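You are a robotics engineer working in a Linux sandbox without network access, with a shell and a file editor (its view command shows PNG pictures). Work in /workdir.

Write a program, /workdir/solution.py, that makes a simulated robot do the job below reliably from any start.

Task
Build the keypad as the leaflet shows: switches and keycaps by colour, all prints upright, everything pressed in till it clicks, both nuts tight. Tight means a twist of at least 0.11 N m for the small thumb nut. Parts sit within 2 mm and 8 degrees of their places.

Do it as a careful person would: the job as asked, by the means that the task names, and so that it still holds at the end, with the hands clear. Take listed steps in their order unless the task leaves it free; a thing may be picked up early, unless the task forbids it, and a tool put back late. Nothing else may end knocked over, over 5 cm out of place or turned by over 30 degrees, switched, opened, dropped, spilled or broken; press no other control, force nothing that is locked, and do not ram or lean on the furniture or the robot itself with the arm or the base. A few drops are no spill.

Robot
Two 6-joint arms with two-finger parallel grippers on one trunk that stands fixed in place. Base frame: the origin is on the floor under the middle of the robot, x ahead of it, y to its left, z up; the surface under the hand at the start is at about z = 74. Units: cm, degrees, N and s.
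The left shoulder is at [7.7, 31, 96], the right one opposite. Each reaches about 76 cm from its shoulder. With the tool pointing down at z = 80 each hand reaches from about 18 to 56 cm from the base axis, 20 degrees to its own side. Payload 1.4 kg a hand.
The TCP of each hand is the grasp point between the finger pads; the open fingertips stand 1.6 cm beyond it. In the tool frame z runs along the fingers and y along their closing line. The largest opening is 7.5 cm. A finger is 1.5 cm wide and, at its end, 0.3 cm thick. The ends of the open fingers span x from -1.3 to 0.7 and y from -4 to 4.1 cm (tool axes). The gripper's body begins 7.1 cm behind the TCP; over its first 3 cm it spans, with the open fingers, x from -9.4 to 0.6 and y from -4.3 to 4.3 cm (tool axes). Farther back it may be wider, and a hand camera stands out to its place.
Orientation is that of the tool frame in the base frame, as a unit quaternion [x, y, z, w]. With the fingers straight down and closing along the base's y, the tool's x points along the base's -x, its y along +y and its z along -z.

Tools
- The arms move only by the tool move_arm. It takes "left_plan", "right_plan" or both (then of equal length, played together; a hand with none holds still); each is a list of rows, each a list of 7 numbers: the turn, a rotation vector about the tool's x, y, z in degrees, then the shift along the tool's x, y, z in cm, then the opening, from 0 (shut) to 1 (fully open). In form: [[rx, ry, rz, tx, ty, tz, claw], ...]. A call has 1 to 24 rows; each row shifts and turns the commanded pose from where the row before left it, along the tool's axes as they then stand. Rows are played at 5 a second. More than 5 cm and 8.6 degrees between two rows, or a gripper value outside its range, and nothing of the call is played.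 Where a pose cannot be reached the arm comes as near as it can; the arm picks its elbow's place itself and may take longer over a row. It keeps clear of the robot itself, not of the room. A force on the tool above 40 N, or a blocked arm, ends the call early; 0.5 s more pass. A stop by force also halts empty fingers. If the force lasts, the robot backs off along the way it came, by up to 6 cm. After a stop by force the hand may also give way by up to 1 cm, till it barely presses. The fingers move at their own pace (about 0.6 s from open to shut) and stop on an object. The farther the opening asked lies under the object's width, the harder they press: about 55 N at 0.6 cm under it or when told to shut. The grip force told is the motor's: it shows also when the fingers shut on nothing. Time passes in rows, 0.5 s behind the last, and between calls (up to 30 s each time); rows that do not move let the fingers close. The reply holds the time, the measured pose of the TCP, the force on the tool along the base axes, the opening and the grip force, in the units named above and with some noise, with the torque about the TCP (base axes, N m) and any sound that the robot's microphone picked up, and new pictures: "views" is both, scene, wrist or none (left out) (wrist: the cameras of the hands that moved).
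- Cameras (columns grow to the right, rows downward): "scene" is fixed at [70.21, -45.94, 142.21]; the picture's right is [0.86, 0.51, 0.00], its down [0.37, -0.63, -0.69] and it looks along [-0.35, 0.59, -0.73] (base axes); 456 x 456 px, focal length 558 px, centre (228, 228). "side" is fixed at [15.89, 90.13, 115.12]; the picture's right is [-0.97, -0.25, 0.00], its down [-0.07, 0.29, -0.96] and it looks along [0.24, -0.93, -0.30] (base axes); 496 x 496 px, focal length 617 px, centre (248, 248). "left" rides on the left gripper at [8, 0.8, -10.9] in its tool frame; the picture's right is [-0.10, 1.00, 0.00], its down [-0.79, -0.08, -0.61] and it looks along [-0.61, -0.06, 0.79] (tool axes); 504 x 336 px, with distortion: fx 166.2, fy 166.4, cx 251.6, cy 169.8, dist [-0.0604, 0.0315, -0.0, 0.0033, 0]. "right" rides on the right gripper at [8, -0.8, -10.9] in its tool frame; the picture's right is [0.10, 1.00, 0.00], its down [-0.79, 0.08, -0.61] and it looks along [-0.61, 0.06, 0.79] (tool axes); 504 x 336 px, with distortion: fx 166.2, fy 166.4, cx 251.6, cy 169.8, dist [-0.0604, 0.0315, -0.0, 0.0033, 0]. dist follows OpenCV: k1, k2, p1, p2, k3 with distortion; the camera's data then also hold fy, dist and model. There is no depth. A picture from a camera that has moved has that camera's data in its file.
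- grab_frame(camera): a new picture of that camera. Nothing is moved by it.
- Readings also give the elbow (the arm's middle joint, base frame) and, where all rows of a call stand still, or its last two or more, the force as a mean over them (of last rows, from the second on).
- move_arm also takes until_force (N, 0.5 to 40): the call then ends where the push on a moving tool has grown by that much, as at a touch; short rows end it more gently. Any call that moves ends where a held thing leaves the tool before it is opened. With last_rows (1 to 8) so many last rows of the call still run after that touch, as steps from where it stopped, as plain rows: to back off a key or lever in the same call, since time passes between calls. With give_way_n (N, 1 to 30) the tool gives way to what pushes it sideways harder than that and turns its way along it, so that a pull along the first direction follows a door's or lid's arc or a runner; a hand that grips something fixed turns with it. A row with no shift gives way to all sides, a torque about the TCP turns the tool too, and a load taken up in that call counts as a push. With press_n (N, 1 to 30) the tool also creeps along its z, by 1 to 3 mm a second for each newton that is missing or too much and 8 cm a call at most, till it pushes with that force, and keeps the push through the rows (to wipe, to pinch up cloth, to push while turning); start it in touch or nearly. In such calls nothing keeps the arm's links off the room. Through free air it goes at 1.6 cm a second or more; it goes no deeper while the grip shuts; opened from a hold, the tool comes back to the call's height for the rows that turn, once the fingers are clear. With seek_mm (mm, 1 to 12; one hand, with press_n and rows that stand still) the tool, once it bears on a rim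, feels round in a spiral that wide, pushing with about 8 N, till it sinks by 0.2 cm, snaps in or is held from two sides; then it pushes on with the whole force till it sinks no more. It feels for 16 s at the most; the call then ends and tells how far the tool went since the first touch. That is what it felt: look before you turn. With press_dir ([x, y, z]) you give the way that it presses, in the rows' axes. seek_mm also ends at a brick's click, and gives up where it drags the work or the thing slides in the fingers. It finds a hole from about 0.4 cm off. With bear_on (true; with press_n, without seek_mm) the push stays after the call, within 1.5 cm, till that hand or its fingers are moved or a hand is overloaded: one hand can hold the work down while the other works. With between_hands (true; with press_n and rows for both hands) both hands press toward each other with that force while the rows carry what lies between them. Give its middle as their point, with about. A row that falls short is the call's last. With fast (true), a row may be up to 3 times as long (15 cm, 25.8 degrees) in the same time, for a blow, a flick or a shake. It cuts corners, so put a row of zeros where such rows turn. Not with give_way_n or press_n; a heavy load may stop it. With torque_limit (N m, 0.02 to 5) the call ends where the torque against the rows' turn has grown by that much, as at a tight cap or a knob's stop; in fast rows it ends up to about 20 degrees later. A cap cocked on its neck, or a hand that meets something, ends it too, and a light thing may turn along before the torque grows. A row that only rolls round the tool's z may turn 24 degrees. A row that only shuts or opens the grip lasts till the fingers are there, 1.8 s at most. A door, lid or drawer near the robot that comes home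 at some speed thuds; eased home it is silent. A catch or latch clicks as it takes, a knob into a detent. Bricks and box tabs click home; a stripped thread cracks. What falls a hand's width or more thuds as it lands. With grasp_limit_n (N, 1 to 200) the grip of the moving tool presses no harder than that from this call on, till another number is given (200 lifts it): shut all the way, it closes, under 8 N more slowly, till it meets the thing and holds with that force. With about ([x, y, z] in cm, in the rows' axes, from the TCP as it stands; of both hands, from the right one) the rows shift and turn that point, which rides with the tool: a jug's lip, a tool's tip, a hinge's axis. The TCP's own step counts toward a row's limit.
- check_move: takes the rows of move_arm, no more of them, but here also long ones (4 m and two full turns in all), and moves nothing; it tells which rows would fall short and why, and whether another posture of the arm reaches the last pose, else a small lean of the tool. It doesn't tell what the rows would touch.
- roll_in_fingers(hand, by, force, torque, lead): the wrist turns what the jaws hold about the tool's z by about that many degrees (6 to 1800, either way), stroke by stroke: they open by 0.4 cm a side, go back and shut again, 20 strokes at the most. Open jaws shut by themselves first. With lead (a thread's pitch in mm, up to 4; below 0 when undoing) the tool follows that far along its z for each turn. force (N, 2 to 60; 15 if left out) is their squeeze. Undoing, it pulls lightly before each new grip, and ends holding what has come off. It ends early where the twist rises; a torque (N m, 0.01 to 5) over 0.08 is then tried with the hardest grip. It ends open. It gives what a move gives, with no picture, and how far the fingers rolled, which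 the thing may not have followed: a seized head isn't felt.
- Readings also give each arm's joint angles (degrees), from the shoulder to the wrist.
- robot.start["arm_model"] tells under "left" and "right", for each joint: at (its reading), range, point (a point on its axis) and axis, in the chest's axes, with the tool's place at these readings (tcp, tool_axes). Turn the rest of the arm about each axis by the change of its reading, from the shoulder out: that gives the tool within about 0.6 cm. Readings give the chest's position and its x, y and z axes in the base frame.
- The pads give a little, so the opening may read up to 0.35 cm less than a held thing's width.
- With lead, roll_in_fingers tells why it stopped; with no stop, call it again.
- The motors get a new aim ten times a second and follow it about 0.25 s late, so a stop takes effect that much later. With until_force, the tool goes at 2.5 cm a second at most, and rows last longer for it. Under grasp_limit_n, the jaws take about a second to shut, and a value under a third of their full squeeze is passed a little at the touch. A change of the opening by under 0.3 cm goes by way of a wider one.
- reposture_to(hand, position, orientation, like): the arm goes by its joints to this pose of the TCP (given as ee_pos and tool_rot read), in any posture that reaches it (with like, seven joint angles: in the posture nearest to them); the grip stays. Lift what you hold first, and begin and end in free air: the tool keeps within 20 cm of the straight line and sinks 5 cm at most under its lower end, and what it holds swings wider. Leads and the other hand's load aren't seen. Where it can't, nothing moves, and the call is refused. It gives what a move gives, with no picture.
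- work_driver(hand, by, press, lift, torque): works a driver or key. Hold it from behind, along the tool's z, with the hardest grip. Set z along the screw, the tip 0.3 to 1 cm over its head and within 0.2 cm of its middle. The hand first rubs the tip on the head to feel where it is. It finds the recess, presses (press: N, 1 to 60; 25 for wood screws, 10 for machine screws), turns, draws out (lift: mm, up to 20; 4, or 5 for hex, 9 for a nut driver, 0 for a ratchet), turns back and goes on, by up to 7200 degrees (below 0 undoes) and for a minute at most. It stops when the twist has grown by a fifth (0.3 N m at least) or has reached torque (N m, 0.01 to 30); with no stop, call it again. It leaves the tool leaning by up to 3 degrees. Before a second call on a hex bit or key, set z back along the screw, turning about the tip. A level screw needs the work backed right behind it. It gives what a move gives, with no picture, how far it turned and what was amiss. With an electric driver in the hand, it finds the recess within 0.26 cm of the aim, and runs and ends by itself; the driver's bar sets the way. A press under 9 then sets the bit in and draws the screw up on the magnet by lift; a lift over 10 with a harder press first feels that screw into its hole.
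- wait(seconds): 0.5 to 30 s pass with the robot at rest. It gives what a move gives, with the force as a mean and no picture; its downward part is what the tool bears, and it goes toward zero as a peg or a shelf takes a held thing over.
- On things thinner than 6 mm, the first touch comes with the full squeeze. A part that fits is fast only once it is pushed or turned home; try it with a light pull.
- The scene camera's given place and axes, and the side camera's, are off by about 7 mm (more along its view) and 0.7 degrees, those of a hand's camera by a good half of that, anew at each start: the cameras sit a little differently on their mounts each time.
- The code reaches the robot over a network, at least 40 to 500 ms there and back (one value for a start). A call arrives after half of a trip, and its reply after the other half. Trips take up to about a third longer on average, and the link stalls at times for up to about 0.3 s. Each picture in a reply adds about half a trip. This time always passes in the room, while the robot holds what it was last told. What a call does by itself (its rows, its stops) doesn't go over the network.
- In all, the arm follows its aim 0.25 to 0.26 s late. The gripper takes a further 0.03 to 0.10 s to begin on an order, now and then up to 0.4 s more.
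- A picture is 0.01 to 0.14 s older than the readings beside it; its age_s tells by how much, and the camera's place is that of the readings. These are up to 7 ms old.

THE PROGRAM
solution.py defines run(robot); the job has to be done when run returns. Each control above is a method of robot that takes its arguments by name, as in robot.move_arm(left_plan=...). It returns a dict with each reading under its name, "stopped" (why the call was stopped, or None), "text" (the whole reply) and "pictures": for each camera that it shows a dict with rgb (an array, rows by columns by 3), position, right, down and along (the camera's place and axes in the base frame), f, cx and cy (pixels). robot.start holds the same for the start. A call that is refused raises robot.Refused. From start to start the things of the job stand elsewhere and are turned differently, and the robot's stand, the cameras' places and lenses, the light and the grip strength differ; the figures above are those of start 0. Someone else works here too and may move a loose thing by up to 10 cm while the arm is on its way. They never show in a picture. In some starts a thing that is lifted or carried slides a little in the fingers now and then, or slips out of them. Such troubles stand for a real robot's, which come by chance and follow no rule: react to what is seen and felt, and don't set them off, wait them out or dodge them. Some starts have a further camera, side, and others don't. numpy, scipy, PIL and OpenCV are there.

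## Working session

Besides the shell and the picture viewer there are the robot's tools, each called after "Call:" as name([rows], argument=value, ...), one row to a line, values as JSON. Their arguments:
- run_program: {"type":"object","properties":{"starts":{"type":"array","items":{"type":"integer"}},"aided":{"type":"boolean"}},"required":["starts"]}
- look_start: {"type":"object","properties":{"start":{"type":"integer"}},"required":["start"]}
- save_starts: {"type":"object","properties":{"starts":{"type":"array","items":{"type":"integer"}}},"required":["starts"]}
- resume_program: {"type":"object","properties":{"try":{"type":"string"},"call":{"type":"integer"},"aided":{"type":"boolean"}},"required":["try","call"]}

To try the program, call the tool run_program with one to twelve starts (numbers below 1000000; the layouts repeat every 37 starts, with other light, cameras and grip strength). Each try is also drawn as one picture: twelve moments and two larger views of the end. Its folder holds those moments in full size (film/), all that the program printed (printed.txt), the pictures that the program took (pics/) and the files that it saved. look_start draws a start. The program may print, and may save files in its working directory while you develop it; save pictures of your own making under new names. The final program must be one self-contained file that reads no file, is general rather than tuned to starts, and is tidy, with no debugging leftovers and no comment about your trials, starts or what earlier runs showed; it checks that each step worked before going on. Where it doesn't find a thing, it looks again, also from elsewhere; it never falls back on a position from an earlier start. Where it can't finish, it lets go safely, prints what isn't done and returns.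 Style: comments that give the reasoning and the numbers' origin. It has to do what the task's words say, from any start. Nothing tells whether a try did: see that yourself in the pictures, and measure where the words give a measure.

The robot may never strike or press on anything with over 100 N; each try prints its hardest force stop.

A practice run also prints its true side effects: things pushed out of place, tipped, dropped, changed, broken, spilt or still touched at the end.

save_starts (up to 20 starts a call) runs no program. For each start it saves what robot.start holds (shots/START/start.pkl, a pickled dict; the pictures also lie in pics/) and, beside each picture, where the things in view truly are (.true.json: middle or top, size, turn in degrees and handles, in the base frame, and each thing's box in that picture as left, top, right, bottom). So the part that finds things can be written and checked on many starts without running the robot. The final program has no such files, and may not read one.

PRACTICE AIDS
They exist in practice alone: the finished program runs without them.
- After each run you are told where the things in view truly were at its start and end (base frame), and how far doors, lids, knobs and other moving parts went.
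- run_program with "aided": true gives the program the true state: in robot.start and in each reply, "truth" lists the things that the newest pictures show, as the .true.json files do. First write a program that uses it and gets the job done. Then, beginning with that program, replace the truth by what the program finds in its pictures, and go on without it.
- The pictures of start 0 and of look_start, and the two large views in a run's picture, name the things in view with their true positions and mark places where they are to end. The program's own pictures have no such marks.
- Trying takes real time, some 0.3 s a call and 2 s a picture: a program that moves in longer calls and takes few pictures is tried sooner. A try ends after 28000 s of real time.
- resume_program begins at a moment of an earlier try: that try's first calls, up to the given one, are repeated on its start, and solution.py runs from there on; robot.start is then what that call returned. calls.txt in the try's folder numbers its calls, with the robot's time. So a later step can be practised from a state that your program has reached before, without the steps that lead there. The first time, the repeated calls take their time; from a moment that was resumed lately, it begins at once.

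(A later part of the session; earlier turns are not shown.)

Call:
run_program(starts=[1037,1038,1039,1040,1041,1042,1043,1044,1045,1046,1047,1048])

```text
start 1037: the program ran to its end; ended at 2452 s after 1421 calls; force stops 0; side effects: none; picture: runs/038_start1037/film.png
truly, at the start (base frame, cm): keypad base middle [46.0, 2.8, 75.7], turned -90.0 degrees; keypad circuit board middle [30.7, 16.8, 76.2], turned -94.0 degrees; switch plate middle [36.2, -10.6, 75.3], turned -77.0 degrees; small thumb nut middle [54.3, 16.1, 74.5], turned -113.0 degrees; black knob middle [59.0, 16.4, 74.7], turned 95.0 degrees; small thumb nut middle [63.4, -16.4, 74.5], turned -14.0 degrees; black knob middle [58.1, 10.8, 74.7], turned -128.0 degrees; blue display module middle [56.7, -1.4, 74.6], turned 135.0 degrees; purple controller module middle [58.4, 5.1, 74.8], turned -4.0 degrees; blue key switch middle [57.9, 20.8, 74.8], turned -60.0 degrees; blue keycap middle [51.5, 2.8, 74.5], turned -22.0 degrees; green key switch middle [40.2, 8.1, 74.8], turned -171.0 degrees; green keycap middle [44.3, -10.5, 74.5], turned 12.0 degrees; yellow key switch middle [51.9, 19.8, 74.8], turned 141.0 degrees; yellow keycap middle [38.0, -9.6, 74.5], turned 108.0 degrees; orange key switch middle [39.5, 19.7, 74.8], turned -141.0 degrees
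truly, at the end (base frame, cm): keypad base middle [45.9, 2.9, 75.7], turned -92.0 degrees; keypad circuit board middle [46.0, 2.9, 76.8], turned -92.0 degrees; switch plate middle [46.0, 2.9, 76.2], turned -92.0 degrees; small thumb nut middle [44.6, 10.3, 77.0], turned 152.0 degrees; black knob middle [47.3, -3.1, 77.7], turned 64.0 degrees; small thumb nut middle [44.2, -4.5, 77.0], turned 63.0 degrees; black knob middle [47.7, 8.9, 77.7], turned 169.0 degrees; blue display module middle [47.5, 5.1, 76.6], turned -91.0 degrees; purple controller module middle [47.4, 0.6, 76.8], turned -91.0 degrees; blue key switch middle [44.6, 7.7, 76.7], turned 178.0 degrees; blue keycap middle [44.6, 7.7, 77.7], turned -92.0 degrees; green key switch middle [44.6, 5.8, 76.7], turned 88.0 degrees; green keycap middle [44.6, 5.8, 77.7], turned -89.0 degrees; yellow key switch middle [44.5, 3.9, 76.7], turned -2.0 degrees; yellow keycap middle [44.5, 3.9, 77.7], turned -92.0 degrees; orange key switch middle [44.4, 2.0, 76.7], turned 88.0 degrees
GAVE UP cap white
The keypad is built.

start 1038: the program ran to its end; ended at 1429 s after 891 calls; force stops 0; side effects: none; picture: runs/038_start1038/film.png
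truly, at the start (base frame, cm): keypad base middle [35.3, 6.0, 75.7], turned -90.0 degrees; keypad circuit board middle [19.6, 17.1, 76.2], turned -89.0 degrees; switch plate middle [43.7, 16.3, 74.2], turned -94.0 degrees; small thumb nut middle [50.9, 26.8, 74.5], turned 78.0 degrees; black knob middle [53.9, 18.8, 74.7], turned -100.0 degrees; small thumb nut middle [52.6, -2.1, 74.5], turned -26.0 degrees; black knob middle [50.0, -13.5, 74.7], turned 55.0 degrees; blue display module middle [42.9, -0.9, 74.6], turned -70.0 degrees; purple controller module middle [54.3, 5.3, 74.8], turned 126.0 degrees; blue key switch middle [36.7, 24.8, 74.8], turned -91.0 degrees; blue keycap middle [47.6, -4.6, 74.5], turned 133.0 degrees; green key switch middle [27.7, 15.8, 74.8], turned 6.0 degrees; green keycap middle [43.3, 4.4, 74.5], turned -109.0 degrees; yellow key switch middle [35.5, 28.8, 74.8], turned -73.0 degrees; yellow keycap middle [29.2, -4.1, 74.5], turned 91.0 degrees; orange key switch middle [28.8, 9.0, 74.8], turned 168.0 degrees
truly, at the end (base frame, cm): keypad base middle [35.2, 6.0, 75.7], turned -90.0 degrees; keypad circuit board middle [35.2, 6.0, 76.8], turned -90.0 degrees; switch plate middle [35.2, 6.0, 76.2], turned -90.0 degrees; small thumb nut middle [33.7, 13.4, 77.0], turned -45.0 degrees; black knob middle [36.7, 12.0, 77.7], turned -101.0 degrees; small thumb nut middle [33.7, -1.4, 77.0], turned 118.0 degrees; black knob middle [36.7, 0.0, 77.7], turned -33.0 degrees; blue display module middle [36.7, 8.2, 76.6], turned -90.0 degrees; purple controller module middle [36.7, 3.7, 76.8], turned -91.0 degrees; blue key switch middle [33.7, 10.7, 76.7], turned -180.0 degrees; blue keycap middle [33.7, 10.7, 77.7], turned -91.0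 degrees; green key switch middle [33.7, 8.8, 76.7], turned 0.0 degrees; green keycap middle [33.7, 8.8, 77.7], turned -91.0 degrees; yellow key switch middle [33.7, 6.9, 76.7], turned 180.0 degrees; yellow keycap middle [33.7, 6.9, 77.7], turned -90.0 degrees; orange key switch middle [33.7, 5.0, 76.7], turned 180.0 degrees
The keypad is built.

start 1039: the program ran to its end; ended at 1539 s after 952 calls; force stops 0; side effects: none; picture: runs/038_start1039/film.png
truly, at the start (base frame, cm): keypad base middle [36.0, -7.2, 75.7], turned -90.0 degrees; keypad circuit board middle [22.5, -8.4, 76.2], turned 77.0 degrees; switch plate middle [34.5, -22.6, 75.2], turned -166.0 degrees; small thumb nut middle [50.1, 5.7, 74.5], turned -74.0 degrees; black knob middle [42.8, -1.2, 74.7], turned -151.0 degrees; small thumb nut middle [64.8, -27.2, 74.5], turned 117.0 degrees; black knob middle [43.4, -8.4, 74.7], turned -8.0 degrees; blue display module middle [29.9, -11.1, 74.6], turned -87.0 degrees; purple controller module middle [52.0, -14.0, 74.8], turned -48.0 degrees; blue key switch middle [33.6, 14.2, 74.8], turned -89.0 degrees; blue keycap middle [43.9, -17.2, 74.5], turned -88.0 degrees; green key switch middle [29.9, -4.8, 74.8], turned -158.0 degrees; green keycap middle [48.7, -20.5, 74.5], turned -79.0 degrees; yellow key switch middle [51.9, -0.9, 74.8], turned -127.0 degrees; yellow keycap middle [32.6, -22.0, 74.5], turned -98.0 degrees; orange key switch middle [37.2, 7.9, 74.8], turned -57.0 degrees
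truly, at the end (base frame, cm): keypad base middle [36.0, -7.2, 75.7], turned -90.0 degrees; keypad circuit board middle [36.0, -7.3, 76.8], turned -90.0 degrees; switch plate middle [36.0, -7.3, 76.2], turned -90.0 degrees; small thumb nut middle [34.5, 0.2, 77.0], turned -82.0 degrees; black knob middle [37.5, -1.3, 77.7], turned 58.0 degrees; small thumb nut middle [34.5, -14.6, 77.0], turned 15.0 degrees; black knob middle [37.5, -13.3, 77.7], turned -70.0 degrees; blue display module middle [37.5, -5.1, 76.6], turned -90.0 degrees; purple controller module middle [37.5, -9.6, 76.8], turned -90.0 degrees; blue key switch middle [34.5, -2.5, 76.7], turned -180.0 degrees; blue keycap middle [34.5, -2.5, 77.7], turned -90.0 degrees; green key switch middle [34.5, -4.4, 76.7], turned 89.0 degrees; green keycap middle [34.5, -4.4, 77.7], turned -91.0 degrees; yellow key switch middle [34.5, -6.3, 76.7], turned 180.0 degrees; yellow keycap middle [34.5, -6.3, 77.7], turned -90.0 degrees; orange key switch middle [34.5, -8.2, 76.7], turned -89.0 degrees
The keypad is built.

start 1040: the program ran to its end; ended at 1566 s after 971 calls; force stops 0; side effects: none; picture: runs/038_start1040/film.png
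truly, at the start (base frame, cm): keypad base middle [41.6, 3.8, 75.7], turned -87.0 degrees; keypad circuit board middle [57.4, 1.6, 76.0], turned 87.0 degrees; switch plate middle [24.7, -10.6, 75.3], turned -91.0 degrees; small thumb nut middle [50.8, 10.9, 74.5], turned -19.0 degrees; black knob middle [61.4, 18.8, 74.7], turned -22.0 degrees; small thumb nut middle [59.7, -14.8, 74.5], turned -49.0 degrees; black knob middle [61.2, 0.6, 74.7], turned -165.0 degrees; blue display module middle [50.4, 0.3, 74.6], turned -96.0 degrees; purple controller module middle [55.0, 5.7, 74.8], turned -177.0 degrees; blue key switch middle [35.9, 25.4, 74.8], turned 163.0 degrees; blue keycap middle [47.6, 6.3, 74.5], turned 114.0 degrees; green key switch middle [34.8, 16.1, 74.8], turned -128.0 degrees; green keycap middle [41.9, -12.1, 74.5], turned -65.0 degrees; yellow key switch middle [49.0, 22.3, 74.8], turned -115.0 degrees; yellow keycap middle [33.5, 3.5, 74.5], turned -87.0 degrees; orange key switch middle [35.6, 12.4, 74.8], turned 171.0 degrees
truly, at the end (base frame, cm): keypad base middle [41.6, 3.8, 75.7], turned -87.0 degrees; keypad circuit board middle [41.5, 3.9, 76.8], turned -88.0 degrees; switch plate middle [41.5, 3.9, 76.2], turned -88.0 degrees; small thumb nut middle [39.7, 11.2, 77.0], turned -59.0 degrees; black knob middle [42.8, 9.9, 77.7], turned -95.0 degrees; small thumb nut middle [40.4, -3.6, 77.0], turned -131.0 degrees; black knob middle [43.3, -2.0, 77.7], turned 167.0 degrees; blue display module middle [42.9, 6.1, 76.6], turned -88.0 degrees; purple controller module middle [43.1, 1.7, 76.8], turned -88.0 degrees; blue keycap middle [39.8, 8.6, 77.7], turned -88.0 degrees; green key switch middle [39.9, 6.7, 76.7], turned -177.0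 degrees; green keycap middle [39.9, 6.7, 77.7], turned -88.0 degrees; yellow key switch middle [40.0, 4.8, 76.7], turned 93.0 degrees; yellow keycap middle [40.0, 4.8, 77.7], turned -87.0 degrees; orange key switch middle [40.1, 2.9, 76.7], turned 92.0 degrees; orange keycap middle [40.1, 2.9, 77.7], turned -88.0 degrees
The keypad is built.

start 1041: the program ran to its end; ended at 1925 s after 1109 calls; force stops 0; side effects: none; picture: runs/038_start1041/film.png
truly, at the start (base frame, cm): keypad base middle [52.1, 9.0, 75.7], turned -91.0 degrees; keypad circuit board middle [38.9, 16.5, 76.2], turned -77.0 degrees; switch plate middle [40.9, -8.5, 75.3], turned -178.0 degrees; small thumb nut middle [58.6, 19.6, 74.5], turned 0.0 degrees; black knob middle [46.3, 6.7, 74.7], turned -105.0 degrees; small thumb nut middle [66.1, -11.1, 74.5], turned -99.0 degrees; black knob middle [37.3, -15.5, 74.7], turned -11.0 degrees; blue display module middle [67.4, 22.6, 74.6], turned -56.0 degrees; purple controller module middle [33.6, 28.8, 74.8], turned -21.0 degrees; blue key switch middle [46.4, 14.3, 74.8], turned 129.0 degrees; blue keycap middle [58.9, -0.9, 74.5], turned 65.0 degrees; green key switch middle [47.5, 24.9, 74.8], turned -77.0 degrees; green keycap middle [51.8, -4.6, 74.5], turned 2.0 degrees; yellow key switch middle [62.9, 20.3, 74.8], turned -24.0 degrees; yellow keycap middle [47.0, -2.8, 74.5], turned -169.0 degrees; orange key switch middle [51.6, 24.6, 74.8], turned -69.0 degrees
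truly, at the end (base frame, cm): keypad base middle [52.0, 9.0, 75.7], turned -90.0 degrees; keypad circuit board middle [51.9, 9.0, 76.8], turned -91.0 degrees; switch plate middle [51.9, 9.0, 76.2], turned -90.0 degrees; small thumb nut middle [50.5, 16.4, 77.0], turned 143.0 degrees; black knob middle [53.5, 15.0, 77.7], turned 104.0 degrees; small thumb nut middle [50.4, 1.6, 77.0], turned -177.0 degrees; black knob middle [53.4, 3.0, 77.7], turned 18.0 degrees; blue display module middle [53.4, 11.2, 76.6], turned -90.0 degrees; purple controller module middle [53.4, 6.7, 76.8], turned -91.0 degrees; blue key switch middle [50.4, 13.8, 76.7], turned -1.0 degrees; blue keycap middle [50.4, 13.8, 77.7], turned -91.0 degrees; green key switch middle [50.4, 11.9, 76.7], turned 179.0 degrees; green keycap middle [50.4, 11.9, 77.7], turned -91.0 degrees; yellow key switch middle [50.4, 10.0, 76.7], turned -90.0 degrees; yellow keycap middle [50.4, 10.0, 77.7], turned -90.0 degrees; orange key switch middle [50.4, 8.1, 76.7], turned 180.0 degrees
The keypad is built.

start 1042: the program ran to its end; ended at 1693 s after 987 calls; force stops 0; side effects: none; picture: runs/038_start1042/film.png
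truly, at the start (base frame, cm): keypad base middle [46.5, -8.2, 75.7], turned -93.0 degrees; keypad circuit board middle [30.4, 3.8, 76.2], turned -82.0 degrees; switch plate middle [57.0, -14.8, 74.2], turned -102.0 degrees; small thumb nut middle [55.5, 6.4, 74.5], turned 151.0 degrees; black knob middle [59.4, 7.6, 74.7], turned -158.0 degrees; small thumb nut middle [54.4, -26.2, 74.5], turned 27.0 degrees; black knob middle [45.4, 3.9, 74.7], turned 113.0 degrees; blue display module middle [61.1, -28.1, 74.6], turned -10.0 degrees; purple controller module middle [55.2, 1.6, 74.8], turned -30.0 degrees; blue key switch middle [48.2, 11.9, 74.8], turned 10.0 degrees; blue keycap middle [62.7, -15.4, 74.5], turned -100.0 degrees; green key switch middle [37.4, -1.4, 74.8], turned 173.0 degrees; green keycap middle [40.2, -11.3, 74.5], turned -109.0 degrees; yellow key switch middle [58.5, 11.5, 74.8], turned -78.0 degrees; yellow keycap middle [46.9, -21.3, 74.5], turned -106.0 degrees; orange key switch middle [40.4, 2.2, 74.8], turned -78.0 degrees
truly, at the end (base frame, cm): keypad base middle [46.6, -8.3, 75.7], turned -95.0 degrees; keypad circuit board middle [46.6, -8.4, 76.8], turned -94.0 degrees; switch plate middle [46.6, -8.4, 76.2], turned -94.0 degrees; small thumb nut middle [45.7, -0.8, 77.0], turned 50.0 degrees; black knob middle [47.7, -14.5, 77.7], turned 81.0 degrees; small thumb nut middle [44.5, -15.6, 77.0], turned -76.0 degrees; black knob middle [48.6, -2.5, 77.7], turned -99.0 degrees; blue display module middle [48.3, -6.3, 76.6], turned -94.0 degrees; purple controller module middle [47.9, -10.8, 76.8], turned -94.0 degrees; blue key switch middle [45.5, -3.5, 76.7], turned -94.0 degrees; blue keycap middle [45.5, -3.5, 77.7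], turned -94.0 degrees; green key switch middle [45.3, -5.4, 76.7], turned 176.0 degrees; green keycap middle [45.3, -5.4, 77.7], turned -94.0 degrees; yellow key switch middle [45.2, -7.3, 76.7], turned 175.0 degrees; yellow keycap middle [45.2, -7.3, 77.7], turned -94.0 degrees; orange key switch middle [45.1, -9.2, 76.7], turned -94.0 degrees
The keypad is built.

start 1043: the program ran to its end; ended at 2654 s after 1789 calls; force stops 0; side effects: none; picture: runs/038_start1043/film.png
truly, at the start (base frame, cm): keypad base middle [52.2, 10.1, 75.7], turned 176.0 degrees; keypad circuit board middle [30.9, 19.1, 76.2], turned -66.0 degrees; switch plate middle [53.1, -8.6, 75.3], turned 141.0 degrees; small thumb nut middle [62.1, 25.6, 74.5], turned 144.0 degrees; black knob middle [52.5, 1.9, 74.7], turned 50.0 degrees; small thumb nut middle [51.9, -6.6, 74.6], turned 71.0 degrees; black knob middle [59.6, 17.7, 74.7], turned 128.0 degrees; blue display module middle [47.0, -14.3, 74.6], turned 179.0 degrees; purple controller module middle [33.4, 28.0, 74.8], turned -162.0 degrees; blue key switch middle [43.4, 28.3, 74.8], turned -89.0 degrees; blue keycap middle [39.2, -0.7, 74.5], turned -5.0 degrees; green key switch middle [38.5, 18.0, 74.8], turned -108.0 degrees; green keycap middle [46.6, -4.1, 74.5], turned -71.0 degrees; yellow key switch middle [63.8, 18.7, 74.8], turned -49.0 degrees; yellow keycap middle [46.7, 2.3, 74.5], turned -69.0 degrees; orange key switch middle [43.2, 22.3, 74.8], turned -68.0 degrees
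truly, at the end (base frame, cm): keypad base middle [52.2, 10.2, 75.7], turned 177.0 degrees; keypad circuit board middle [52.2, 10.1, 76.8], turned 177.0 degrees; switch plate middle [52.2, 10.1, 76.2], turned 177.0 degrees; small thumb nut middle [59.7, 11.2, 77.0], turned 73.0 degrees; black knob middle [58.1, 8.3, 77.7], turned 16.0 degrees; small thumb nut middle [44.9, 12.1, 77.0], turned 93.0 degrees; black knob middle [46.2, 9.0, 77.7], turned 34.0 degrees; blue display module middle [54.3, 8.5, 76.6], turned 177.0 degrees; purple controller module middle [49.8, 8.8, 76.8], turned 177.0 degrees; blue key switch middle [57.1, 11.4, 76.9], turned -93.0 degrees; blue keycap middle [57.1, 11.4, 77.8], turned 176.0 degrees; green key switch middle [55.2, 11.5, 76.7], turned -94.0 degrees; green keycap middle [55.2, 11.5, 77.7], turned 176.0 degrees; yellow key switch middle [53.3, 11.6, 76.7], turned 86.0 degrees; yellow keycap middle [53.3, 11.6, 77.7], turned 176.0 degrees; orange key switch middle [51.4, 11.7, 76.7], turned -93.0 degrees
Not finished: 2 of the catches would not hold. Still to do: pressing home what is loose

start 1044: the program ran to its end; ended at 1505 s after 1005 calls; force stops 0; side effects: none; picture: runs/038_start1044/film.png
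truly, at the start (base frame, cm): keypad base middle [42.0, 6.9, 75.7], turned -85.0 degrees; keypad circuit board middle [29.0, 18.3, 76.2], turned -90.0 degrees; switch plate middle [28.3, -6.9, 75.4], turned -86.0 degrees; small thumb nut middle [56.5, 24.2, 74.5], turned 45.0 degrees; black knob middle [23.0, 16.6, 74.7], turned 112.0 degrees; small thumb nut middle [58.2, -17.0, 74.5], turned 173.0 degrees; black knob middle [52.8, 11.1, 74.7], turned 81.0 degrees; blue display module middle [30.6, 6.1, 74.6], turned 69.0 degrees; purple controller module middle [53.7, 2.8, 74.8], turned -1.0 degrees; blue key switch middle [52.4, 26.1, 74.8], turned -102.0 degrees; blue keycap middle [50.2, -2.0, 74.5], turned 27.0 degrees; green key switch middle [34.8, 15.3, 74.8], turned -172.0 degrees; green keycap middle [48.8, 4.7, 74.5], turned -84.0 degrees; yellow key switch middle [48.2, 23.5, 74.8], turned -68.0 degrees; yellow keycap middle [35.3, 3.1, 74.5], turned -105.0 degrees; orange key switch middle [36.6, 19.3, 74.8], turned -139.0 degrees
truly, at the end (base frame, cm): keypad base middle [41.9, 6.9, 75.7], turned -85.0 degrees; keypad circuit board middle [41.9, 7.0, 76.8], turned -85.0 degrees; switch plate middle [41.9, 7.0, 76.2], turned -85.0 degrees; small thumb nut middle [39.8, 14.2, 77.0], turned -142.0 degrees; black knob middle [43.9, 1.2, 77.7], turned 88.0 degrees; small thumb nut middle [41.1, -0.6, 77.0], turned -177.0 degrees; black knob middle [42.8, 13.1, 77.7], turned -65.0 degrees; blue display module middle [43.2, 9.3, 76.6], turned -85.0 degrees; purple controller module middle [43.6, 4.8, 76.8], turned -85.0 degrees; blue key switch middle [40.0, 11.6, 76.7], turned 95.0 degrees; blue keycap middle [40.0, 11.6, 77.7], turned -87.0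 degrees; green key switch middle [40.1, 9.7, 76.7], turned 95.0 degrees; green keycap middle [40.1, 9.7, 77.7], turned -85.0 degrees; yellow key switch middle [40.3, 7.8, 76.7], turned -176.0 degrees; yellow keycap middle [40.3, 7.8, 77.7], turned -84.0 degrees; orange key switch middle [40.4, 5.9, 76.7], turned 96.0 degrees
The keypad is built.

start 1045: the program ran to its end; ended at 1924 s after 1084 calls; force stops 0; side effects: none; picture: runs/038_start1045/film.png
truly, at the start (base frame, cm): keypad base middle [46.0, 7.8, 75.7], turned -90.0 degrees; keypad circuit board middle [32.4, 16.5, 76.2], turned 92.0 degrees; switch plate middle [44.3, -9.6, 75.2], turned 153.0 degrees; small thumb nut middle [61.5, 13.1, 74.5], turned 90.0 degrees; black knob middle [52.4, 10.6, 74.7], turned -155.0 degrees; small thumb nut middle [62.0, -6.6, 74.5], turned -4.0 degrees; black knob middle [62.3, 26.8, 74.7], turned -77.0 degrees; blue display module middle [57.6, 20.8, 74.6], turned -174.0 degrees; purple controller module middle [59.6, 7.9, 74.8], turned -19.0 degrees; blue key switch middle [45.8, 30.2, 74.8], turned -49.0 degrees; blue keycap middle [54.1, 2.9, 74.5], turned -100.0 degrees; green key switch middle [40.7, 22.4, 74.8], turned -97.0 degrees; green keycap middle [52.1, -7.7, 74.5], turned -88.0 degrees; yellow key switch middle [56.2, 26.4, 74.8], turned -57.0 degrees; yellow keycap middle [56.3, -5.7, 74.5], turned 64.0 degrees; orange key switch middle [53.7, 15.0, 74.8], turned 120.0 degrees
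truly, at the end (base frame, cm): keypad base middle [45.9, 7.8, 75.7], turned -90.0 degrees; keypad circuit board middle [45.9, 7.8, 76.8], turned -90.0 degrees; switch plate middle [45.9, 7.8, 76.2], turned -90.0 degrees; small thumb nut middle [44.4, 15.2, 77.0], turned -14.0 degrees; black knob middle [47.4, 13.8, 77.7], turned -123.0 degrees; small thumb nut middle [44.3, 0.4, 77.0], turned 10.0 degrees; black knob middle [47.4, 1.8, 77.7], turned -167.0 degrees; blue display module middle [47.4, 10.0, 76.6], turned -90.0 degrees; purple controller module middle [47.4, 5.5, 76.8], turned -90.0 degrees; blue key switch middle [44.4, 12.6, 76.7], turned 180.0 degrees; blue keycap middle [44.4, 12.6, 77.7], turned -91.0 degrees; green key switch middle [44.4, 10.6, 76.7], turned -180.0 degrees; green keycap middle [44.4, 10.6, 77.7], turned -91.0 degrees; yellow key switch middle [44.4, 8.7, 76.7], turned 180.0 degrees; yellow keycap middle [44.4, 8.7, 77.7], turned -90.0 degrees; orange key switch middle [44.4, 6.8, 76.7], turned -1.0 degrees
The keypad is built.

start 1046: the program ran to its end; ended at 2614 s after 1471 calls; force stops 0; side effects: none; picture: runs/038_start1046/film.png
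truly, at the start (base frame, cm): keypad base middle [47.1, 8.7, 75.7], turned -90.0 degrees; keypad circuit board middle [30.1, 22.9, 76.1], turned -88.0 degrees; switch plate middle [32.3, -4.0, 75.4], turned -89.0 degrees; small thumb nut middle [59.9, 26.0, 74.5], turned -100.0 degrees; black knob middle [57.1, 29.9, 74.7], turned -1.0 degrees; small thumb nut middle [55.2, -2.7, 74.5], turned -63.0 degrees; black knob middle [56.6, 8.9, 74.7], turned 93.0 degrees; blue display module middle [39.9, 25.1, 74.6], turned -91.0 degrees; purple controller module middle [62.3, 11.2, 74.8], turned -57.0 degrees; blue key switch middle [57.8, 21.0, 74.8], turned -166.0 degrees; blue keycap middle [40.0, 3.0, 74.5], turned -69.0 degrees; green key switch middle [41.1, 16.7, 74.8], turned 26.0 degrees; green keycap middle [60.8, 1.8, 74.5], turned -43.0 degrees; yellow key switch middle [44.7, 28.9, 74.8], turned -13.0 degrees; yellow keycap middle [44.2, -4.7, 74.5], turned 111.0 degrees; orange key switch middle [48.8, 20.4, 74.8], turned -85.0 degrees
truly, at the end (base frame, cm): keypad base middle [47.0, 8.6, 75.7], turned -90.0 degrees; keypad circuit board middle [47.0, 8.6, 76.8], turned -90.0 degrees; switch plate middle [47.0, 8.6, 76.2], turned -90.0 degrees; small thumb nut middle [45.5, 16.0, 77.0], turned 164.0 degrees; black knob middle [48.5, 2.6, 77.7], turned -33.0 degrees; small thumb nut middle [45.5, 1.2, 77.0], turned 147.0 degrees; black knob middle [48.5, 14.6, 77.7], turned 32.0 degrees; blue display module middle [48.5, 10.8, 76.6], turned -90.0 degrees; purple controller module middle [48.5, 6.3, 76.8], turned -90.0 degrees; blue key switch middle [45.5, 13.4, 76.7], turned 91.0 degrees; blue keycap middle [45.5, 13.4, 77.7], turned -90.0 degrees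; green key switch middle [45.5, 11.5, 76.7], turned 0.0 degrees; green keycap middle [45.5, 11.5, 77.7], turned -90.0 degrees; yellow key switch middle [45.5, 9.5, 76.7], turned -90.0 degrees; yellow keycap middle [45.5, 9.5, 77.7], turned -91.0 degrees; orange key switch middle [45.5, 7.6, 76.7], turned -179.0 degrees
The keypad is built.

start 1047: the program ran to its end; ended at 1601 s after 960 calls; force stops 0; side effects: none; picture: runs/038_start1047/film.png
truly, at the start (base frame, cm): keypad base middle [38.3, 9.2, 75.7], turned -74.0 degrees; keypad circuit board middle [26.3, 10.7, 76.3], turned 102.0 degrees; switch plate middle [30.0, -11.3, 75.2], turned -7.0 degrees; small thumb nut middle [59.1, 14.0, 74.5], turned -169.0 degrees; black knob middle [49.1, 23.8, 74.7], turned 172.0 degrees; small thumb nut middle [52.3, -6.3, 74.5], turned 115.0 degrees; black knob middle [51.8, 17.0, 74.7], turned 38.0 degrees; blue display module middle [53.1, 2.0, 74.6], turned -148.0 degrees; purple controller module middle [49.7, 8.2, 74.8], turned -91.0 degrees; blue key switch middle [38.2, 28.8, 74.8], turned -70.0 degrees; blue keycap middle [42.2, -9.2, 74.5], turned -101.0 degrees; green key switch middle [44.0, 25.0, 74.8], turned -101.0 degrees; green keycap middle [48.3, -4.5, 74.5], turned -61.0 degrees; yellow key switch middle [58.3, 24.1, 74.8], turned -151.0 degrees; yellow keycap middle [36.9, -4.9, 74.5], turned -88.0 degrees; orange key switch middle [43.0, 21.4, 74.8], turned -96.0 degrees
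truly, at the end (base frame, cm): keypad base middle [38.3, 9.2, 75.7], turned -74.0 degrees; keypad circuit board middle [38.2, 9.2, 76.8], turned -74.0 degrees; switch plate middle [38.2, 9.2, 76.2], turned -74.0 degrees; small thumb nut middle [34.8, 15.9, 77.0], turned 84.0 degrees; black knob middle [41.3, 3.9, 77.7], turned 97.0 degrees; small thumb nut middle [38.9, 1.7, 77.0], turned 62.0 degrees; black knob middle [38.0, 15.4, 77.7], turned -97.0 degrees; blue display module middle [39.1, 11.7, 76.6], turned -75.0 degrees; purple controller module middle [40.3, 7.4, 76.8], turned -74.0 degrees; blue key switch middle [35.5, 13.4, 76.7], turned -164.0 degrees; blue keycap middle [35.5, 13.4, 77.7], turned -75.0 degrees; green key switch middle [36.0, 11.5, 76.7], turned -164.0 degrees; green keycap middle [36.0, 11.5, 77.7], turned -78.0 degrees; yellow key switch middle [36.5, 9.7, 76.7], turned -165.0 degrees; yellow keycap middle [36.5, 9.7, 77.7], turned -75.0 degrees; orange key switch middle [37.1, 7.9, 76.7], turned -163.0 degrees
The keypad is built.

start 1048: the program ran to its end; ended at 1892 s after 1068 calls; force stops 0; side effects: none; picture: runs/038_start1048/film.png
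truly, at the start (base frame, cm): keypad base middle [45.1, -6.7, 75.7], turned 178.0 degrees; keypad circuit board middle [27.5, 6.9, 76.2], turned -80.0 degrees; switch plate middle [24.4, -11.8, 75.2], turned 91.0 degrees; small thumb nut middle [47.2, 7.8, 74.5], turned -65.0 degrees; black knob middle [37.2, 8.2, 74.7], turned 24.0 degrees; small thumb nut middle [58.9, -18.8, 74.5], turned 135.0 degrees; black knob middle [54.7, -15.1, 74.7], turned -85.0 degrees; blue display module middle [57.5, 4.6, 74.6], turned 97.0 degrees; purple controller module middle [29.5, 19.1, 74.8], turned -173.0 degrees; blue key switch middle [53.9, 10.1, 74.8], turned -45.0 degrees; blue keycap middle [50.3, -17.2, 74.5], turned -88.0 degrees; green key switch middle [38.7, 2.4, 74.8], turned -107.0 degrees; green keycap middle [42.3, -13.1, 74.5], turned -52.0 degrees; yellow key switch middle [41.4, 7.8, 74.8], turned -105.0 degrees; yellow keycap middle [33.5, -11.8, 74.5], turned -11.0 degrees; orange key switch middle [48.3, 14.4, 74.8], turned -108.0 degrees
truly, at the end (base frame, cm): keypad base middle [45.1, -6.6, 75.7], turned 177.0 degrees; keypad circuit board middle [45.1, -6.6, 76.8], turned 177.0 degrees; switch plate middle [45.0, -6.6, 76.2], turned 177.0 degrees; small thumb nut middle [52.6, -5.5, 77.0], turned -135.0 degrees; black knob middle [39.0, -7.8, 77.7], turned -156.0 degrees; small thumb nut middle [37.8, -4.8, 77.0], turned 62.0 degrees; black knob middle [51.0, -8.4, 77.7], turned -87.0 degrees; blue display module middle [47.2, -8.2, 76.6], turned 177.0 degrees; purple controller module middle [42.7, -8.0, 76.8], turned 177.0 degrees; blue key switch middle [49.9, -5.4, 76.7], turned -93.0 degrees; blue keycap middle [49.9, -5.4, 77.7],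 turned 177.0 degrees; green key switch middle [48.0, -5.3, 76.7], turned -93.0 degrees; green keycap middle [48.0, -5.3, 77.7], turned 177.0 degrees; yellow key switch middle [46.1, -5.2, 76.7], turned 177.0 degrees; yellow keycap middle [46.1, -5.2, 77.7], turned 177.0 degrees; orange key switch middle [44.2, -5.1, 76.7], turned -94.0 degrees
The keypad is built.
```

```bash
cd /workdir; grep -h END runs/038_*/log.txt; awk '/PART white cap/{f=1} f' runs/038_start1037/log.txt | grep -v "lowered\|refit" | cut -c1-170 | head -150
```

```text
END [n 1417 t 2444 real 3499 cpu 158 loose 0]
END [n 885 t 1417 real 2293 cpu 95 loose 0]
END [n 948 t 1531 real 2382 cpu 80 loose 0]
END [n 965 t 1554 real 2397 cpu 115 loose 0]
END [n 1105 t 1917 real 2817 cpu 107 loose 0]
END [n 983 t 1685 real 2481 cpu 94 loose 0]
END [n 1785 t 2646 real 3887 cpu 196 loose 2]
END [n 1001 t 1498 real 2350 cpu 103 loose 0]
END [n 1080 t 1915 real 2847 cpu 102 loose 0]
END [n 1467 t 2606 real 3698 cpu 131 loose 0]
END [n 956 t 1594 real 2485 cpu 110 loose 0]
END [n 1064 t 1884 real 2881 cpu 113 loose 0]
PART white cap [33.53 -20.43 74.02 yaw 84.8 tilt 0.0] votes [3.88 6.05 3.83 8.84] [n 984 t 1747 real 2538 cpu 111 loose 0]
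  plan white cap cost 3.85 right 90 0 (0, 0, 0) ('via', '[42.40 -17.80 74.00 yaw -90.0 tilt 0.0]', 'right', 180, 8, 0)
  identify white cap -> white cap 0.93 votes [ 4.85  7.46  4.79 11.1 ]
  grip 1.71 off [-0.05 -0.11  0.01] F [-0.6 -1.3  1.1]
  in hand 7 0.93 0.99 [ 0.13  0.08 -0.38] [-0.04 -0.   -0.01]
  set down [42.82 -17.52 73.95 yaw -89.4 tilt 0.9] [n 999 t 1770 real 2559 cpu 113 loose 0]
PART white cap [42.82 -17.52 74.00 yaw -89.4 tilt 0.0] votes [11.1   4.85  7.46  4.79] [n 1002 t 1775 real 2562 cpu 113 loose 0]
  plan white cap cost 3.68 right 180 -8 (0, 0, 0) ('via', '[42.40 -17.80 74.00 yaw 180.0 tilt 0.0]', 'right', 180, 8, 0)
  identify white cap -> white cap 1.05 votes [13.36  5.73  8.83  5.74]
  grip 1.71 off [-0.05  0.08  0.03] F [-0.9 -0.5  0.5]
  in hand 7 0.93 0.99 [-0.11  0.05  0.53] [0.   0.02 0.  ]
  !! 1015 ['stopped in row 12 (right hand): the held thing left the tool; the commanded pose is now the measured one']
  TROUBLE the right arm was stopped on its way [n 1015 t 1794 real 2579 cpu 116 loose 0]
  search cap white [ 42.4  -18.03  87.93] 0
  adopt white cap [66.52 -28.38 74.00 yaw 82.2 tilt 0.0] 0.41
  NOT THERE white cap [66.52 -28.38 74.00 yaw 82.2 tilt 0.0] {'base': (0.0, 0)}
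  stray? white cap 0.80 [44.66 -11.10 74.94 yaw -23.9 tilt 104.0]
  stray! white cap 0.60 [44.57 -11.08 74.97 yaw -19.4 tilt 101.9] [n 1034 t 1824 real 2603 cpu 120 loose 0]
  right white cap cost 15.52 right 180 0.75 39 -32 tilt 101.92 -> 30.93
  grip 1.68 off [0.14 0.22 0.  ] F [-0.4 -0.4  0.4]
  set down [42.52 -18.78 75.75 yaw -91.6 tilt 70.5] [n 1050 t 1849 real 2623 cpu 121 loose 0]
  HIGH
  TROUBLE the white cap had fallen [n 1054 t 1855 real 2630 cpu 121 loose 0]
  search cap white [ 42.52 -18.78  74.68] 0
  adopt white cap [42.97 -13.99 74.00 yaw 84.2 tilt 0.0] 0.81
PART white cap [42.97 -13.99 74.00 yaw 84.2 tilt 0.0] votes [0.35 0.25 0.26 0.26] [n 1060 t 1864 real 2637 cpu 122 loose 0]
  plan white cap cost 3.67 right 270 0 (0, 0, 0) ('via', '[42.40 -16.20 74.00 yaw 120.0 tilt 0.0]', 'right', 180, 16, 0)
  identify white cap -> white switch 0.52 votes [0.49 0.27 0.33 0.28]
  grip 1.68 off [ 0.05  0.04 -0.05] F [ 0.   0.4 -0.1]
  in hand 7 0.71 0.98 [-0.07  0.01  0.36] [ 0.25  0.   -0.  ]
  set down [42.88 -16.03 73.96 yaw 119.5 tilt 1.2] [n 1077 t 1889 real 2657 cpu 125 loose 0]
PART white cap [42.88 -16.03 74.00 yaw 119.5 tilt 0.0] votes [0.49 0.27 0.33 0.28] [n 1080 t 1893 real 2661 cpu 125 loose 0]
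  plan white cap cost 1.48 right 180 16 (0, 0, 0) direct
  identify white cap -> white switch 0.26 votes [0.53 0.29 0.38 0.29]
  NOT THERE white cap [43.20 -16.83 74.00 yaw 118.0 tilt 0.0] {'base': (0.67, 54)}
  adopt white cap [42.85 -16.22 74.00 yaw 29.0 tilt 0.0] 0.86
  TROUBLE the white cap is not where it was [n 1084 t 1899 real 2668 cpu 126 loose 0]
PART white cap [42.85 -16.22 74.00 yaw 29.0 tilt 0.0] votes [1.1  0.91 1.13 0.94] [n 1085 t 1901 real 2669 cpu 126 loose 0]
  plan white cap cost 1.17 right 180 8 (0, 0, 0) direct
  identify white cap -> white switch 0.42 votes [1.1  0.91 1.13 0.94]
  grip 1.68 off [ 0.01 -0.02  0.03] F [-1.2 -0.4  0. ]
  in hand 7 0.89 0.98 [-0.12  0.02  0.54] [ 0.34 -0.01  0.  ]
  pad [47.60 2.41 74.05 yaw -92.1 tilt 0.4] (0.68, 230) slip [-0.11 -0.01 -0.01] [-0.02 -0.01 -0.  ] [n 1098 t 1921 real 2692 cpu 128 loose 0]
  in hand 1 0.68 0.43 [ 0.14  0.02 -0.12] [0.02 0.02 0.  ]
   ref aim [-0.37 -0.49] at [-0.44 -0.44 -0.11] F 2.40 
   tap aim [0. 0.] at [ 0.03 -0.08 -0.04] F 2.50 
   tap aim [0.   0.02] at [-0.04 -0.   -0.07] F 2.20 
   tap aim [0.02 0.05] at [-0.03 -0.03 -0.01] F 2.00 
   tap aim [0.05 0.05] at [ 0.09 -0.12  0.01] F 1.10 
   tap aim [0.05 0.05] at [-0.   -0.03 -0.02] F 3.00 
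   tap aim [0.05 0.07] at [ 0.02 -0.04 -0.04] F 2.50 
   tap aim [0.05 0.07] at [-0.05  0.04 -0.01] F 2.40 
   tap aim [0.08 0.07] at [-0.01 -0.02 -0.03] F 1.70 
   tap aim [0.08 0.07] at [-0.   -0.01 -0.05] F 1.90 
   tap aim [0.08 0.07] at [-0.01  0.   -0.05] F 2.20 
   tap aim [0.08 0.07] at [-0.01  0.   -0.06] F 1.60 
   tap aim [0.08 0.07] at [-0.04  0.03 -0.06] F 2.40 
   tap aim [0.08 0.07] at [-0.02  0.05 -0.02] F 1.30 
   tap aim [0.1  0.07] at [-0.04  0.08 -0.01] F 2.00 
  pad [47.59 2.41 74.05 yaw -92.4 tilt 0.4] (0.77, 363) slip [-0.07 -0.02  0.01] [-0.05 -0.04 -0.06] [n 1121 t 1960 real 2780 cpu 128 loose 0]
  in hand 7 0.89 0.97 [ 0.07 -0.05  0.19] [ 0.05  0.03 -0.  ]
  pad [47.62 2.34 74.05 yaw -92.2 tilt 0.4] (0.67, 239) slip [-0.01 -0.01  0.24] [-0.09  0.09  0.03] [n 1123 t 1965 real 2787 cpu 128 loose 0]
   ref aim [-0.37 -0.49] at [-0.28 -0.48 -0.16] F 5.30 
   tap aim [0.1  0.05] at [0.24 0.04 0.41] F 4.70 
   tap aim [0.1  0.07] at [0.2  0.09 0.4 ] F 3.70 
   tap aim [0.1  0.05] at [0.26 0.01 0.41] F 4.20 
   tap aim [0.08 0.07] at [ 0.02 -0.02 -0.02] F 1.80 
   tap aim [0.08 0.07] at [ 0.05 -0.04 -0.01] F 2.30 
   tap aim [0.08 0.1 ] at [ 0.02  0.03 -0.01] F 2.30 
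   tap aim [0.08 0.1 ] at [ 0.01  0.01 -0.01] F 3.80 
   tap aim [0.08 0.1 ] at [ 0.04 -0.03 -0.05] F 3.10 
   tap aim [0.08 0.12] at [-0.01  0.02 -0.04] F 3.70 
   tap aim [0.08 0.12] at [-0.09  0.02 -0.07] F 1.90 
   tap aim [0.08 0.12] at [-0.07  0.   -0.05] F 2.40 
   tap aim [0.08 0.12] at [-0.05  0.02 -0.06] F 2.90 
   tap aim [0.08 0.12] at [ 0.01  0.   -0.03] F 2.30 
   tap aim [0.08 0.12] at [ 0.01  0.02 -0.05] F 4.80 
  pad [47.62 2.41 74.05 yaw -92.3 tilt 0.4] (0.78, 355) slip [-0.2  -0.1   0.02] [-0.01 -0.02 -0.08] [n 1146 t 2004 real 2872 cpu 129 loose 0]
  in hand 7 0.79 0.95 [ 0.06 -0.07  0.26] [-0.    0.01  0.01]
  pad [47.64 2.38 74.05 yaw -92.2 tilt 0.4] (0.71, 244) slip [-0.02  0.01  0.25] [-0.09  0.1   0.05] [n 1148 t 2008 real 2879 cpu 129 loose 0]
   ref aim [-0.37 -0.49] at [-0.33 -0.55 -0.04] F 3.40 
   tap aim [0.08 0.12] at [ 0.13 -0.02 -0.09] F 3.00 
   tap aim [0.05 0.15] at [ 0.15  0.   -0.05] F 3.00 
   tap aim [0.05 0.15] at [ 0.1   0.04 -0.07] F 2.10 
   tap aim [-0.1  -0.12] at [-0.2  -0.15 -0.07] F 1.40 
   tap aim [-0.08 -0.12] at [-0.08 -0.02 -0.08] F 1.80 
   tap aim [0.02 0.15] at [ 0.    0.02 -0.11] F 4.70 
   tap aim [0.02 0.15] at [ 0.01  0.03 -0.09] F 2.80 
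   tap aim [0.02 0.15] at [-0.02  0.05 -0.1 ] F 3.30 
   tap aim [0.02 0.18] at [ 0.    0.02 -0.12] F 2.70 
   tap aim [0.02 0.18] at [-0.01  0.01 -0.11] F 2.90 
   tap aim [0.02 0.18] at [-0.04  0.07 -0.09] F 3.20 
   tap aim [-0.05 -0.15] at [-0.09 -0.03 -0.09] F 4.50 
   tap aim [0.02 0.18] at [-0.07  0.02 -0.12] F 3.60 
   tap aim [0.02 0.18] at [-0.07  0.05 -0.1 ] F 2.30 
  TROUBLE the white cap finds no hole [n 1175 t 2051 real 2945 cpu 129 loose 0]
  set down [42.55 -17.56 73.95 yaw -179.7 tilt 0.2] [n 1179 t 2058 real 2952 cpu 129 loose 0]
PART white cap [42.55 -17.56 74.00 yaw -179.7 tilt 0.0] votes [1.13 0.94 1.1  0.91] [n 1182 t 2063 real 2954 cpu 129 loose 0]
  plan white cap cost 2.68 right 180 8 (0, 0, 0) direct
  identify white cap -> white switch 0.44 votes [1.13 0.94 1.1  0.91]
  grip 1.68 off [ 0.12 -0.09 -0.02] F [ 0.7 -0.3  0.9]
  in hand 7 0.74 0.96 [-0.02 -0.01  0.29] [ 0.3  -0.01  0.  ]
  pad [47.66 2.41 74.05 yaw -92.3 tilt 0.4] (0.72, 250) slip [-0.08 -0.1  -0.11] [ 0.07 -0.02 -0.  ] [n 1195 t 2082 real 2971 cpu 131 loose 0]
  in hand 1 0.68 0.44 [-0.06 -0.01  0.8 ] [ 0.    0.03 -0.  ]
   ref aim [-0.37 -0.49] at [-0.43 -0.61 -0.39] F 1.10 
   ref aim [ 0.33 -0.51] at [ 0.15 -0.35 -0.19] F 3.70 
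   ref aim [-0.56 -0.28] at [-0.51 -0.39 -0.14] F 1.80 
   tap aim [0. 0.] at [-0.05  0.01  0.08] F 1.40 
   tap aim [0.05 0.  ] at [-0.03  0.    0.05] F 2.80 
   tap aim [ 0.05 -0.02] at [-0.03  0.03  0.07] F 2.20 
   tap aim [ 0.08 -0.02] at [ 0.03 -0.09  0.04] F 2.80 
   tap aim [0.08 0.02] at [-0.01 -0.06 -0.03] F 3.60 
   tap aim [0.08 0.05] at [-0.01 -0.01  0.01] F 3.10 
   tap aim [0.08 0.05] at [-0.    0.01  0.01] F 3.50 
   tap aim [0.1  0.05] at [ 0.04 -0.02  0.06] F 2.40 
   tap aim [0.08 0.07] at [-0.    0.05  0.04] F 3.20 
   tap aim [0.1  0.05] at [ 0.09 -0.05  0.03] F 2.10 
   tap aim [0.08 0.1 ] at [-0.02  0.07  0.  ] F 3.10 
   tap aim [0.1  0.07] at [-0.02  0.08  0.01] F 4.40 
  pad [47.61 2.39 74.05 yaw -92.4 tilt 0.4] (0.8, 376) slip [-0.09 -0.04 -0.05] [-0.03 -0.04 -0.06] [n 1222 t 2126 real 3035 cpu 131 loose 0]
  in hand 7 0.84 0.98 [ 0.1  -0.    0.54] [ 0.02  0.04 -0.  ]
  pad [47.63 2.35 74.05 yaw -92.2 tilt 0.4] (0.7, 241) slip [0.03 0.   0.22] [-0.08  0.09  0.02] [n 1224 t 2130 real 3040 cpu 132 loose 0]
   ref aim [-0.37 -0.49] at [-0.35 -0.4  -0.11] F 4.70 
   tap aim [0.12 0.07] at [-0.02 -0.14 -0.09] F 1.70 
   tap aim [0.12 0.07] at [ 0.02 -0.16 -0.07] F 3.00 
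   tap aim [0.12 0.07] at [ 0.08 -0.18 -0.11] F 2.80 
   tap aim [0.12 0.07] at [ 0.05 -0.09 -0.08] F 3.20 
   tap aim [0.12 0.07] at [ 0.07 -0.09 -0.07] F 2.90 
   tap aim [0.12 0.07] at [ 0.07 -0.06 -0.04] F 2.10 
   tap aim [0.12 0.07] at [ 0.09 -0.09 -0.07] F 3.20 
   tap aim [0.12 0.07] at [ 0.03 -0.   -0.05] F 3.30 
   tap aim [0.1 0.1] at [ 0.05  0.02 -0.01] F 2.80 
   tap aim [-0.15 -0.03] at [ 0.03  0.   -0.04] F 2.70 
   tap aim [-0.15 -0.03] at [-0.01  0.04 -0.05] F 3.10 
   tap aim [-0.15 -0.03] at [ 0.05 -0.09 -0.04] F 2.00 
   tap aim [-0.15 -0.03] at [-0.04 -0.01 -0.08] F 2.90 
   tap aim [-0.15 -0.03] at [-0.06  0.01 -0.1 ] F 2.30 
  pad [47.61 2.39 74.05 yaw -92.4 tilt 0.4] (0.77, 353) slip [-0.08 -0.05 -0.09] [-0.   -0.05 -0.09] [n 1247 t 2170 real 3117 cpu 132 loose 0]
  in hand 7 0.79 0.96 [ 0.15 -0.05  0.41] [-0.    0.01  0.  ]
  pad [47.67 2.36 74.05 yaw -92.3 tilt 0.4] (0.72, 254) slip [-0.01 -0.08  0.17] [-0.07  0.09  0.03] [n 1249 t 2174 real 3122 cpu 132 loose 0]
   ref aim [-0.37 -0.49] at [-0.38 -0.52 -0.1 ] F 3.70 
   tap aim [0.12 0.1 ] at [ 0.05 -0.11 -0.08] F 3.30 
   tap aim [0.12 0.1 ] at [ 0.06 -0.09 -0.06] F 3.10 
   tap aim [0.12 0.1 ] at [ 0.03 -0.01 -0.02] F 2.20 
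   tap aim [0.12 0.1 ] at [ 0.03 -0.02 -0.03] F 3.60 
   tap aim [0.12 0.1 ] at [ 0.08 -0.03 -0.04] F 2.80 
   tap aim [0.12 0.1 ] at [ 0.07 -0.04 -0.03] F 4.60 
   tap aim [0.1  0.12] at [ 0.03  0.03 -0.02] F 4.00 
   tap aim [-0.15 -0.05] at [-0.03 -0.   -0.09] F 1.90 
   tap aim [-0.15 -0.05] at [-0.02 -0.   -0.07] F 3.20 
```

```bash
cd /workdir; grep -n "pop\|TROUBLE\|TAKE\|WRITE\|SLACK\|  IN \|snap" runs/038_start1043/log.txt | cut -c1-170 | head -130
```

```text
21:  IN board right residual [ 0.24  0.12 -0.25] [ 0.35 -0.12  0.04] [n 58 t 117 real 185 cpu 21 loose 0]
46:  IN plate left residual [ 0.03 -0.02 -0.23] [0.15 0.02 0.19] [n 97 t 178 real 263 cpu 25 loose 0]
73:  IN nut left residual [ 0.24 -0.12  0.18] [ 0.16  0.05 -0.28] [n 142 t 242 real 361 cpu 29 loose 0]
139:  IN nut right residual [0.08 0.04 0.23] [ 0.03 -0.04 -0.24] [n 266 t 495 real 1039 cpu 38 loose 0]
188:   press sunk 0.56 of 0.45 F [-0.1  0.5  5.6] heard: snap
189:  IN display left residual [0.08 0.03 0.21] [ 0.02 -0.03 -0.22] [n 386 t 743 real 1444 cpu 47 loose -1]
194:  TROUBLE the controller is not where it was [n 393 t 753 real 1460 cpu 48 loose 0]
206:   press sunk 0.57 of 0.45 F [ 0.  -0.6  5.9] heard: snap
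207:  IN controller left residual [0.01 0.02 0.22] [-0.02 -0.02 -0.22] [n 417 t 784 real 1502 cpu 49 loose -1]
218:   press sunk 0.52 of 0.45 F [ 0.9 -0.6  6.6] heard: snap
219:  IN blue switch left residual [0.02 0.05 0.18] [-0.03 -0.05 -0.17] [n 440 t 815 real 1541 cpu 50 loose -1]
236:  IN green switch left residual [0.03 0.05 0.14] [-0.01 -0.05 -0.14] [n 466 t 852 real 1596 cpu 52 loose 0]
237:     .. eased heard: snap
238:     .. opened heard: pop
267:   tap aim [-0.02 -0.05] at [-0.01 -0.01 -0.54] F 1.40 heard: snap
268:  IN yellow switch left residual [ 0.05 -0.02  0.09] [ 0.03  0.02 -0.1 ] [n 534 t 941 real 1701 cpu 58 loose -1]
283:  IN orange switch left residual [0.   0.04 0.05] [-0.   -0.04 -0.05] [n 564 t 980 real 1754 cpu 59 loose 0]
287:   poke 8 orange switch [-0.04 -0.05  0.03] F [ 0.2 -0.1  8.8] heard: snap [n 575 t 993 real 1771 cpu 59 loose -1]
307:   press sunk 0.52 of 0.45 F [0.1 0.9 3.8] heard: snap
308:  IN red switch left residual [-0.05  0.17  0.18] [-0.05 -0.17 -0.18] [n 607 t 1038 real 1835 cpu 61 loose -1]
328:   press sunk 0.42 of 0.45 F [0.4 0.6 4.9] heard: snap
329:  IN white switch left residual [0.03 0.03 0.07] [ 0.02 -0.02 -0.07] [n 651 t 1097 real 1902 cpu 64 loose -1]
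348:  IN blue cap left residual [-0.03 -0.05 -0.09] [0.   0.05 0.09] [n 691 t 1151 real 1960 cpu 69 loose 0]
352:   poke 8 blue cap [-0.06 -0.09  0.08] F [-1.8  1.4  7. ] heard: snap [n 701 t 1163 real 1972 cpu 69 loose -1]
374:  IN green cap left residual [ 0.02  0.   -0.07] [ 0.03 -0.    0.06] [n 756 t 1237 real 2044 cpu 74 loose 0]
377:   poke 8 green cap [ 0.07 -0.19  0.03] F [ 0.9 -0.5  9.2] heard: snap [n 765 t 1248 real 2057 cpu 74 loose -1]
399:  IN yellow cap left residual [-0.04  0.08 -0.05] [-0.03 -0.08  0.06] [n 809 t 1308 real 2133 cpu 78 loose 0]
403:   poke 14 yellow cap [-0.05 -0.08  0.2 ] F [ 0.5 -0.9 13.4] heard: snap [n 820 t 1321 real 2149 cpu 78 loose -1]
424:  IN orange cap left residual [ 0.05  0.02 -0.07] [ 0.06 -0.02  0.06] [n 875 t 1395 real 2279 cpu 82 loose 0]
427:   poke 8 orange cap [ 0.05 -0.06  0.05] F [-0.5  0.6  7.6] heard: snap [n 883 t 1405 real 2291 cpu 82 loose -1]
455:  IN red cap left residual [ 0.05 -0.01 -0.08] [0.06 0.01 0.07] [n 948 t 1497 real 2391 cpu 88 loose 0]
459:   poke 14 red cap [-0.11 -0.05  0.2 ] F [ 1.9 -1.  13.8] heard: snap [n 957 t 1508 real 2405 cpu 88 loose -1]
480:   tap aim [0. 0.] at [-0.03 -0.03 -0.24] F 2.30 heard: pop, pop
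481:  TROUBLE a catch has let go under the taps [n 1016 t 1589 real 2499 cpu 93 loose 2]
483:SLACKEN left 48 [n 1025 t 1601 real 2516 cpu 96 loose 2]
487:SLACKEN left 88 [n 1040 t 1622 real 2540 cpu 99 loose 2]
494:   touch white switch left 0 [-0.03  0.1   0.03] F [-1.1  0.9  3.5] heard: snap
564:   poke 14 blue cap [-0.24  0.14  0.44] F [-2.3  0.4 11.8] heard: pop [n 1204 t 1855 real 2802 cpu 122 loose 2]
619:  TROUBLE the fingers do not come to their place [n 1318 t 2008 real 2977 cpu 136 loose 2]
620:WRITE OFF [n 1318 t 2008 real 2977 cpu 136 loose 2]
636:  IN white cap left residual [ 0.03  0.06 -0.07] [ 0.04 -0.06  0.07] [n 1344 t 2046 real 3034 cpu 138 loose 2]
639:   poke 8 white cap [-0.11 -0.02  0.01] F [-0.4  0.2  7. ] heard: snap [n 1352 t 2056 real 3048 cpu 138 loose 1]
675:   press sunk 1.10 of 1.03 F [ 1.1 -0.9  5.9] heard: snap
676:  IN knob left residual [ 0.2  -0.13  0.11] [ 0.19  0.04 -0.18] [n 1422 t 2160 real 3207 cpu 147 loose 1]
688:   press sunk 1.04 of 1.03 F [-0.8  0.7  5.6] heard: snap
689:  IN knob left residual [ 0.11 -0.1   0.1 ] [ 0.1  -0.08 -0.12] [n 1451 t 2198 real 3300 cpu 151 loose 1]
843:WRITE OFF [n 1785 t 2646 real 3887 cpu 196 loose 2]
```

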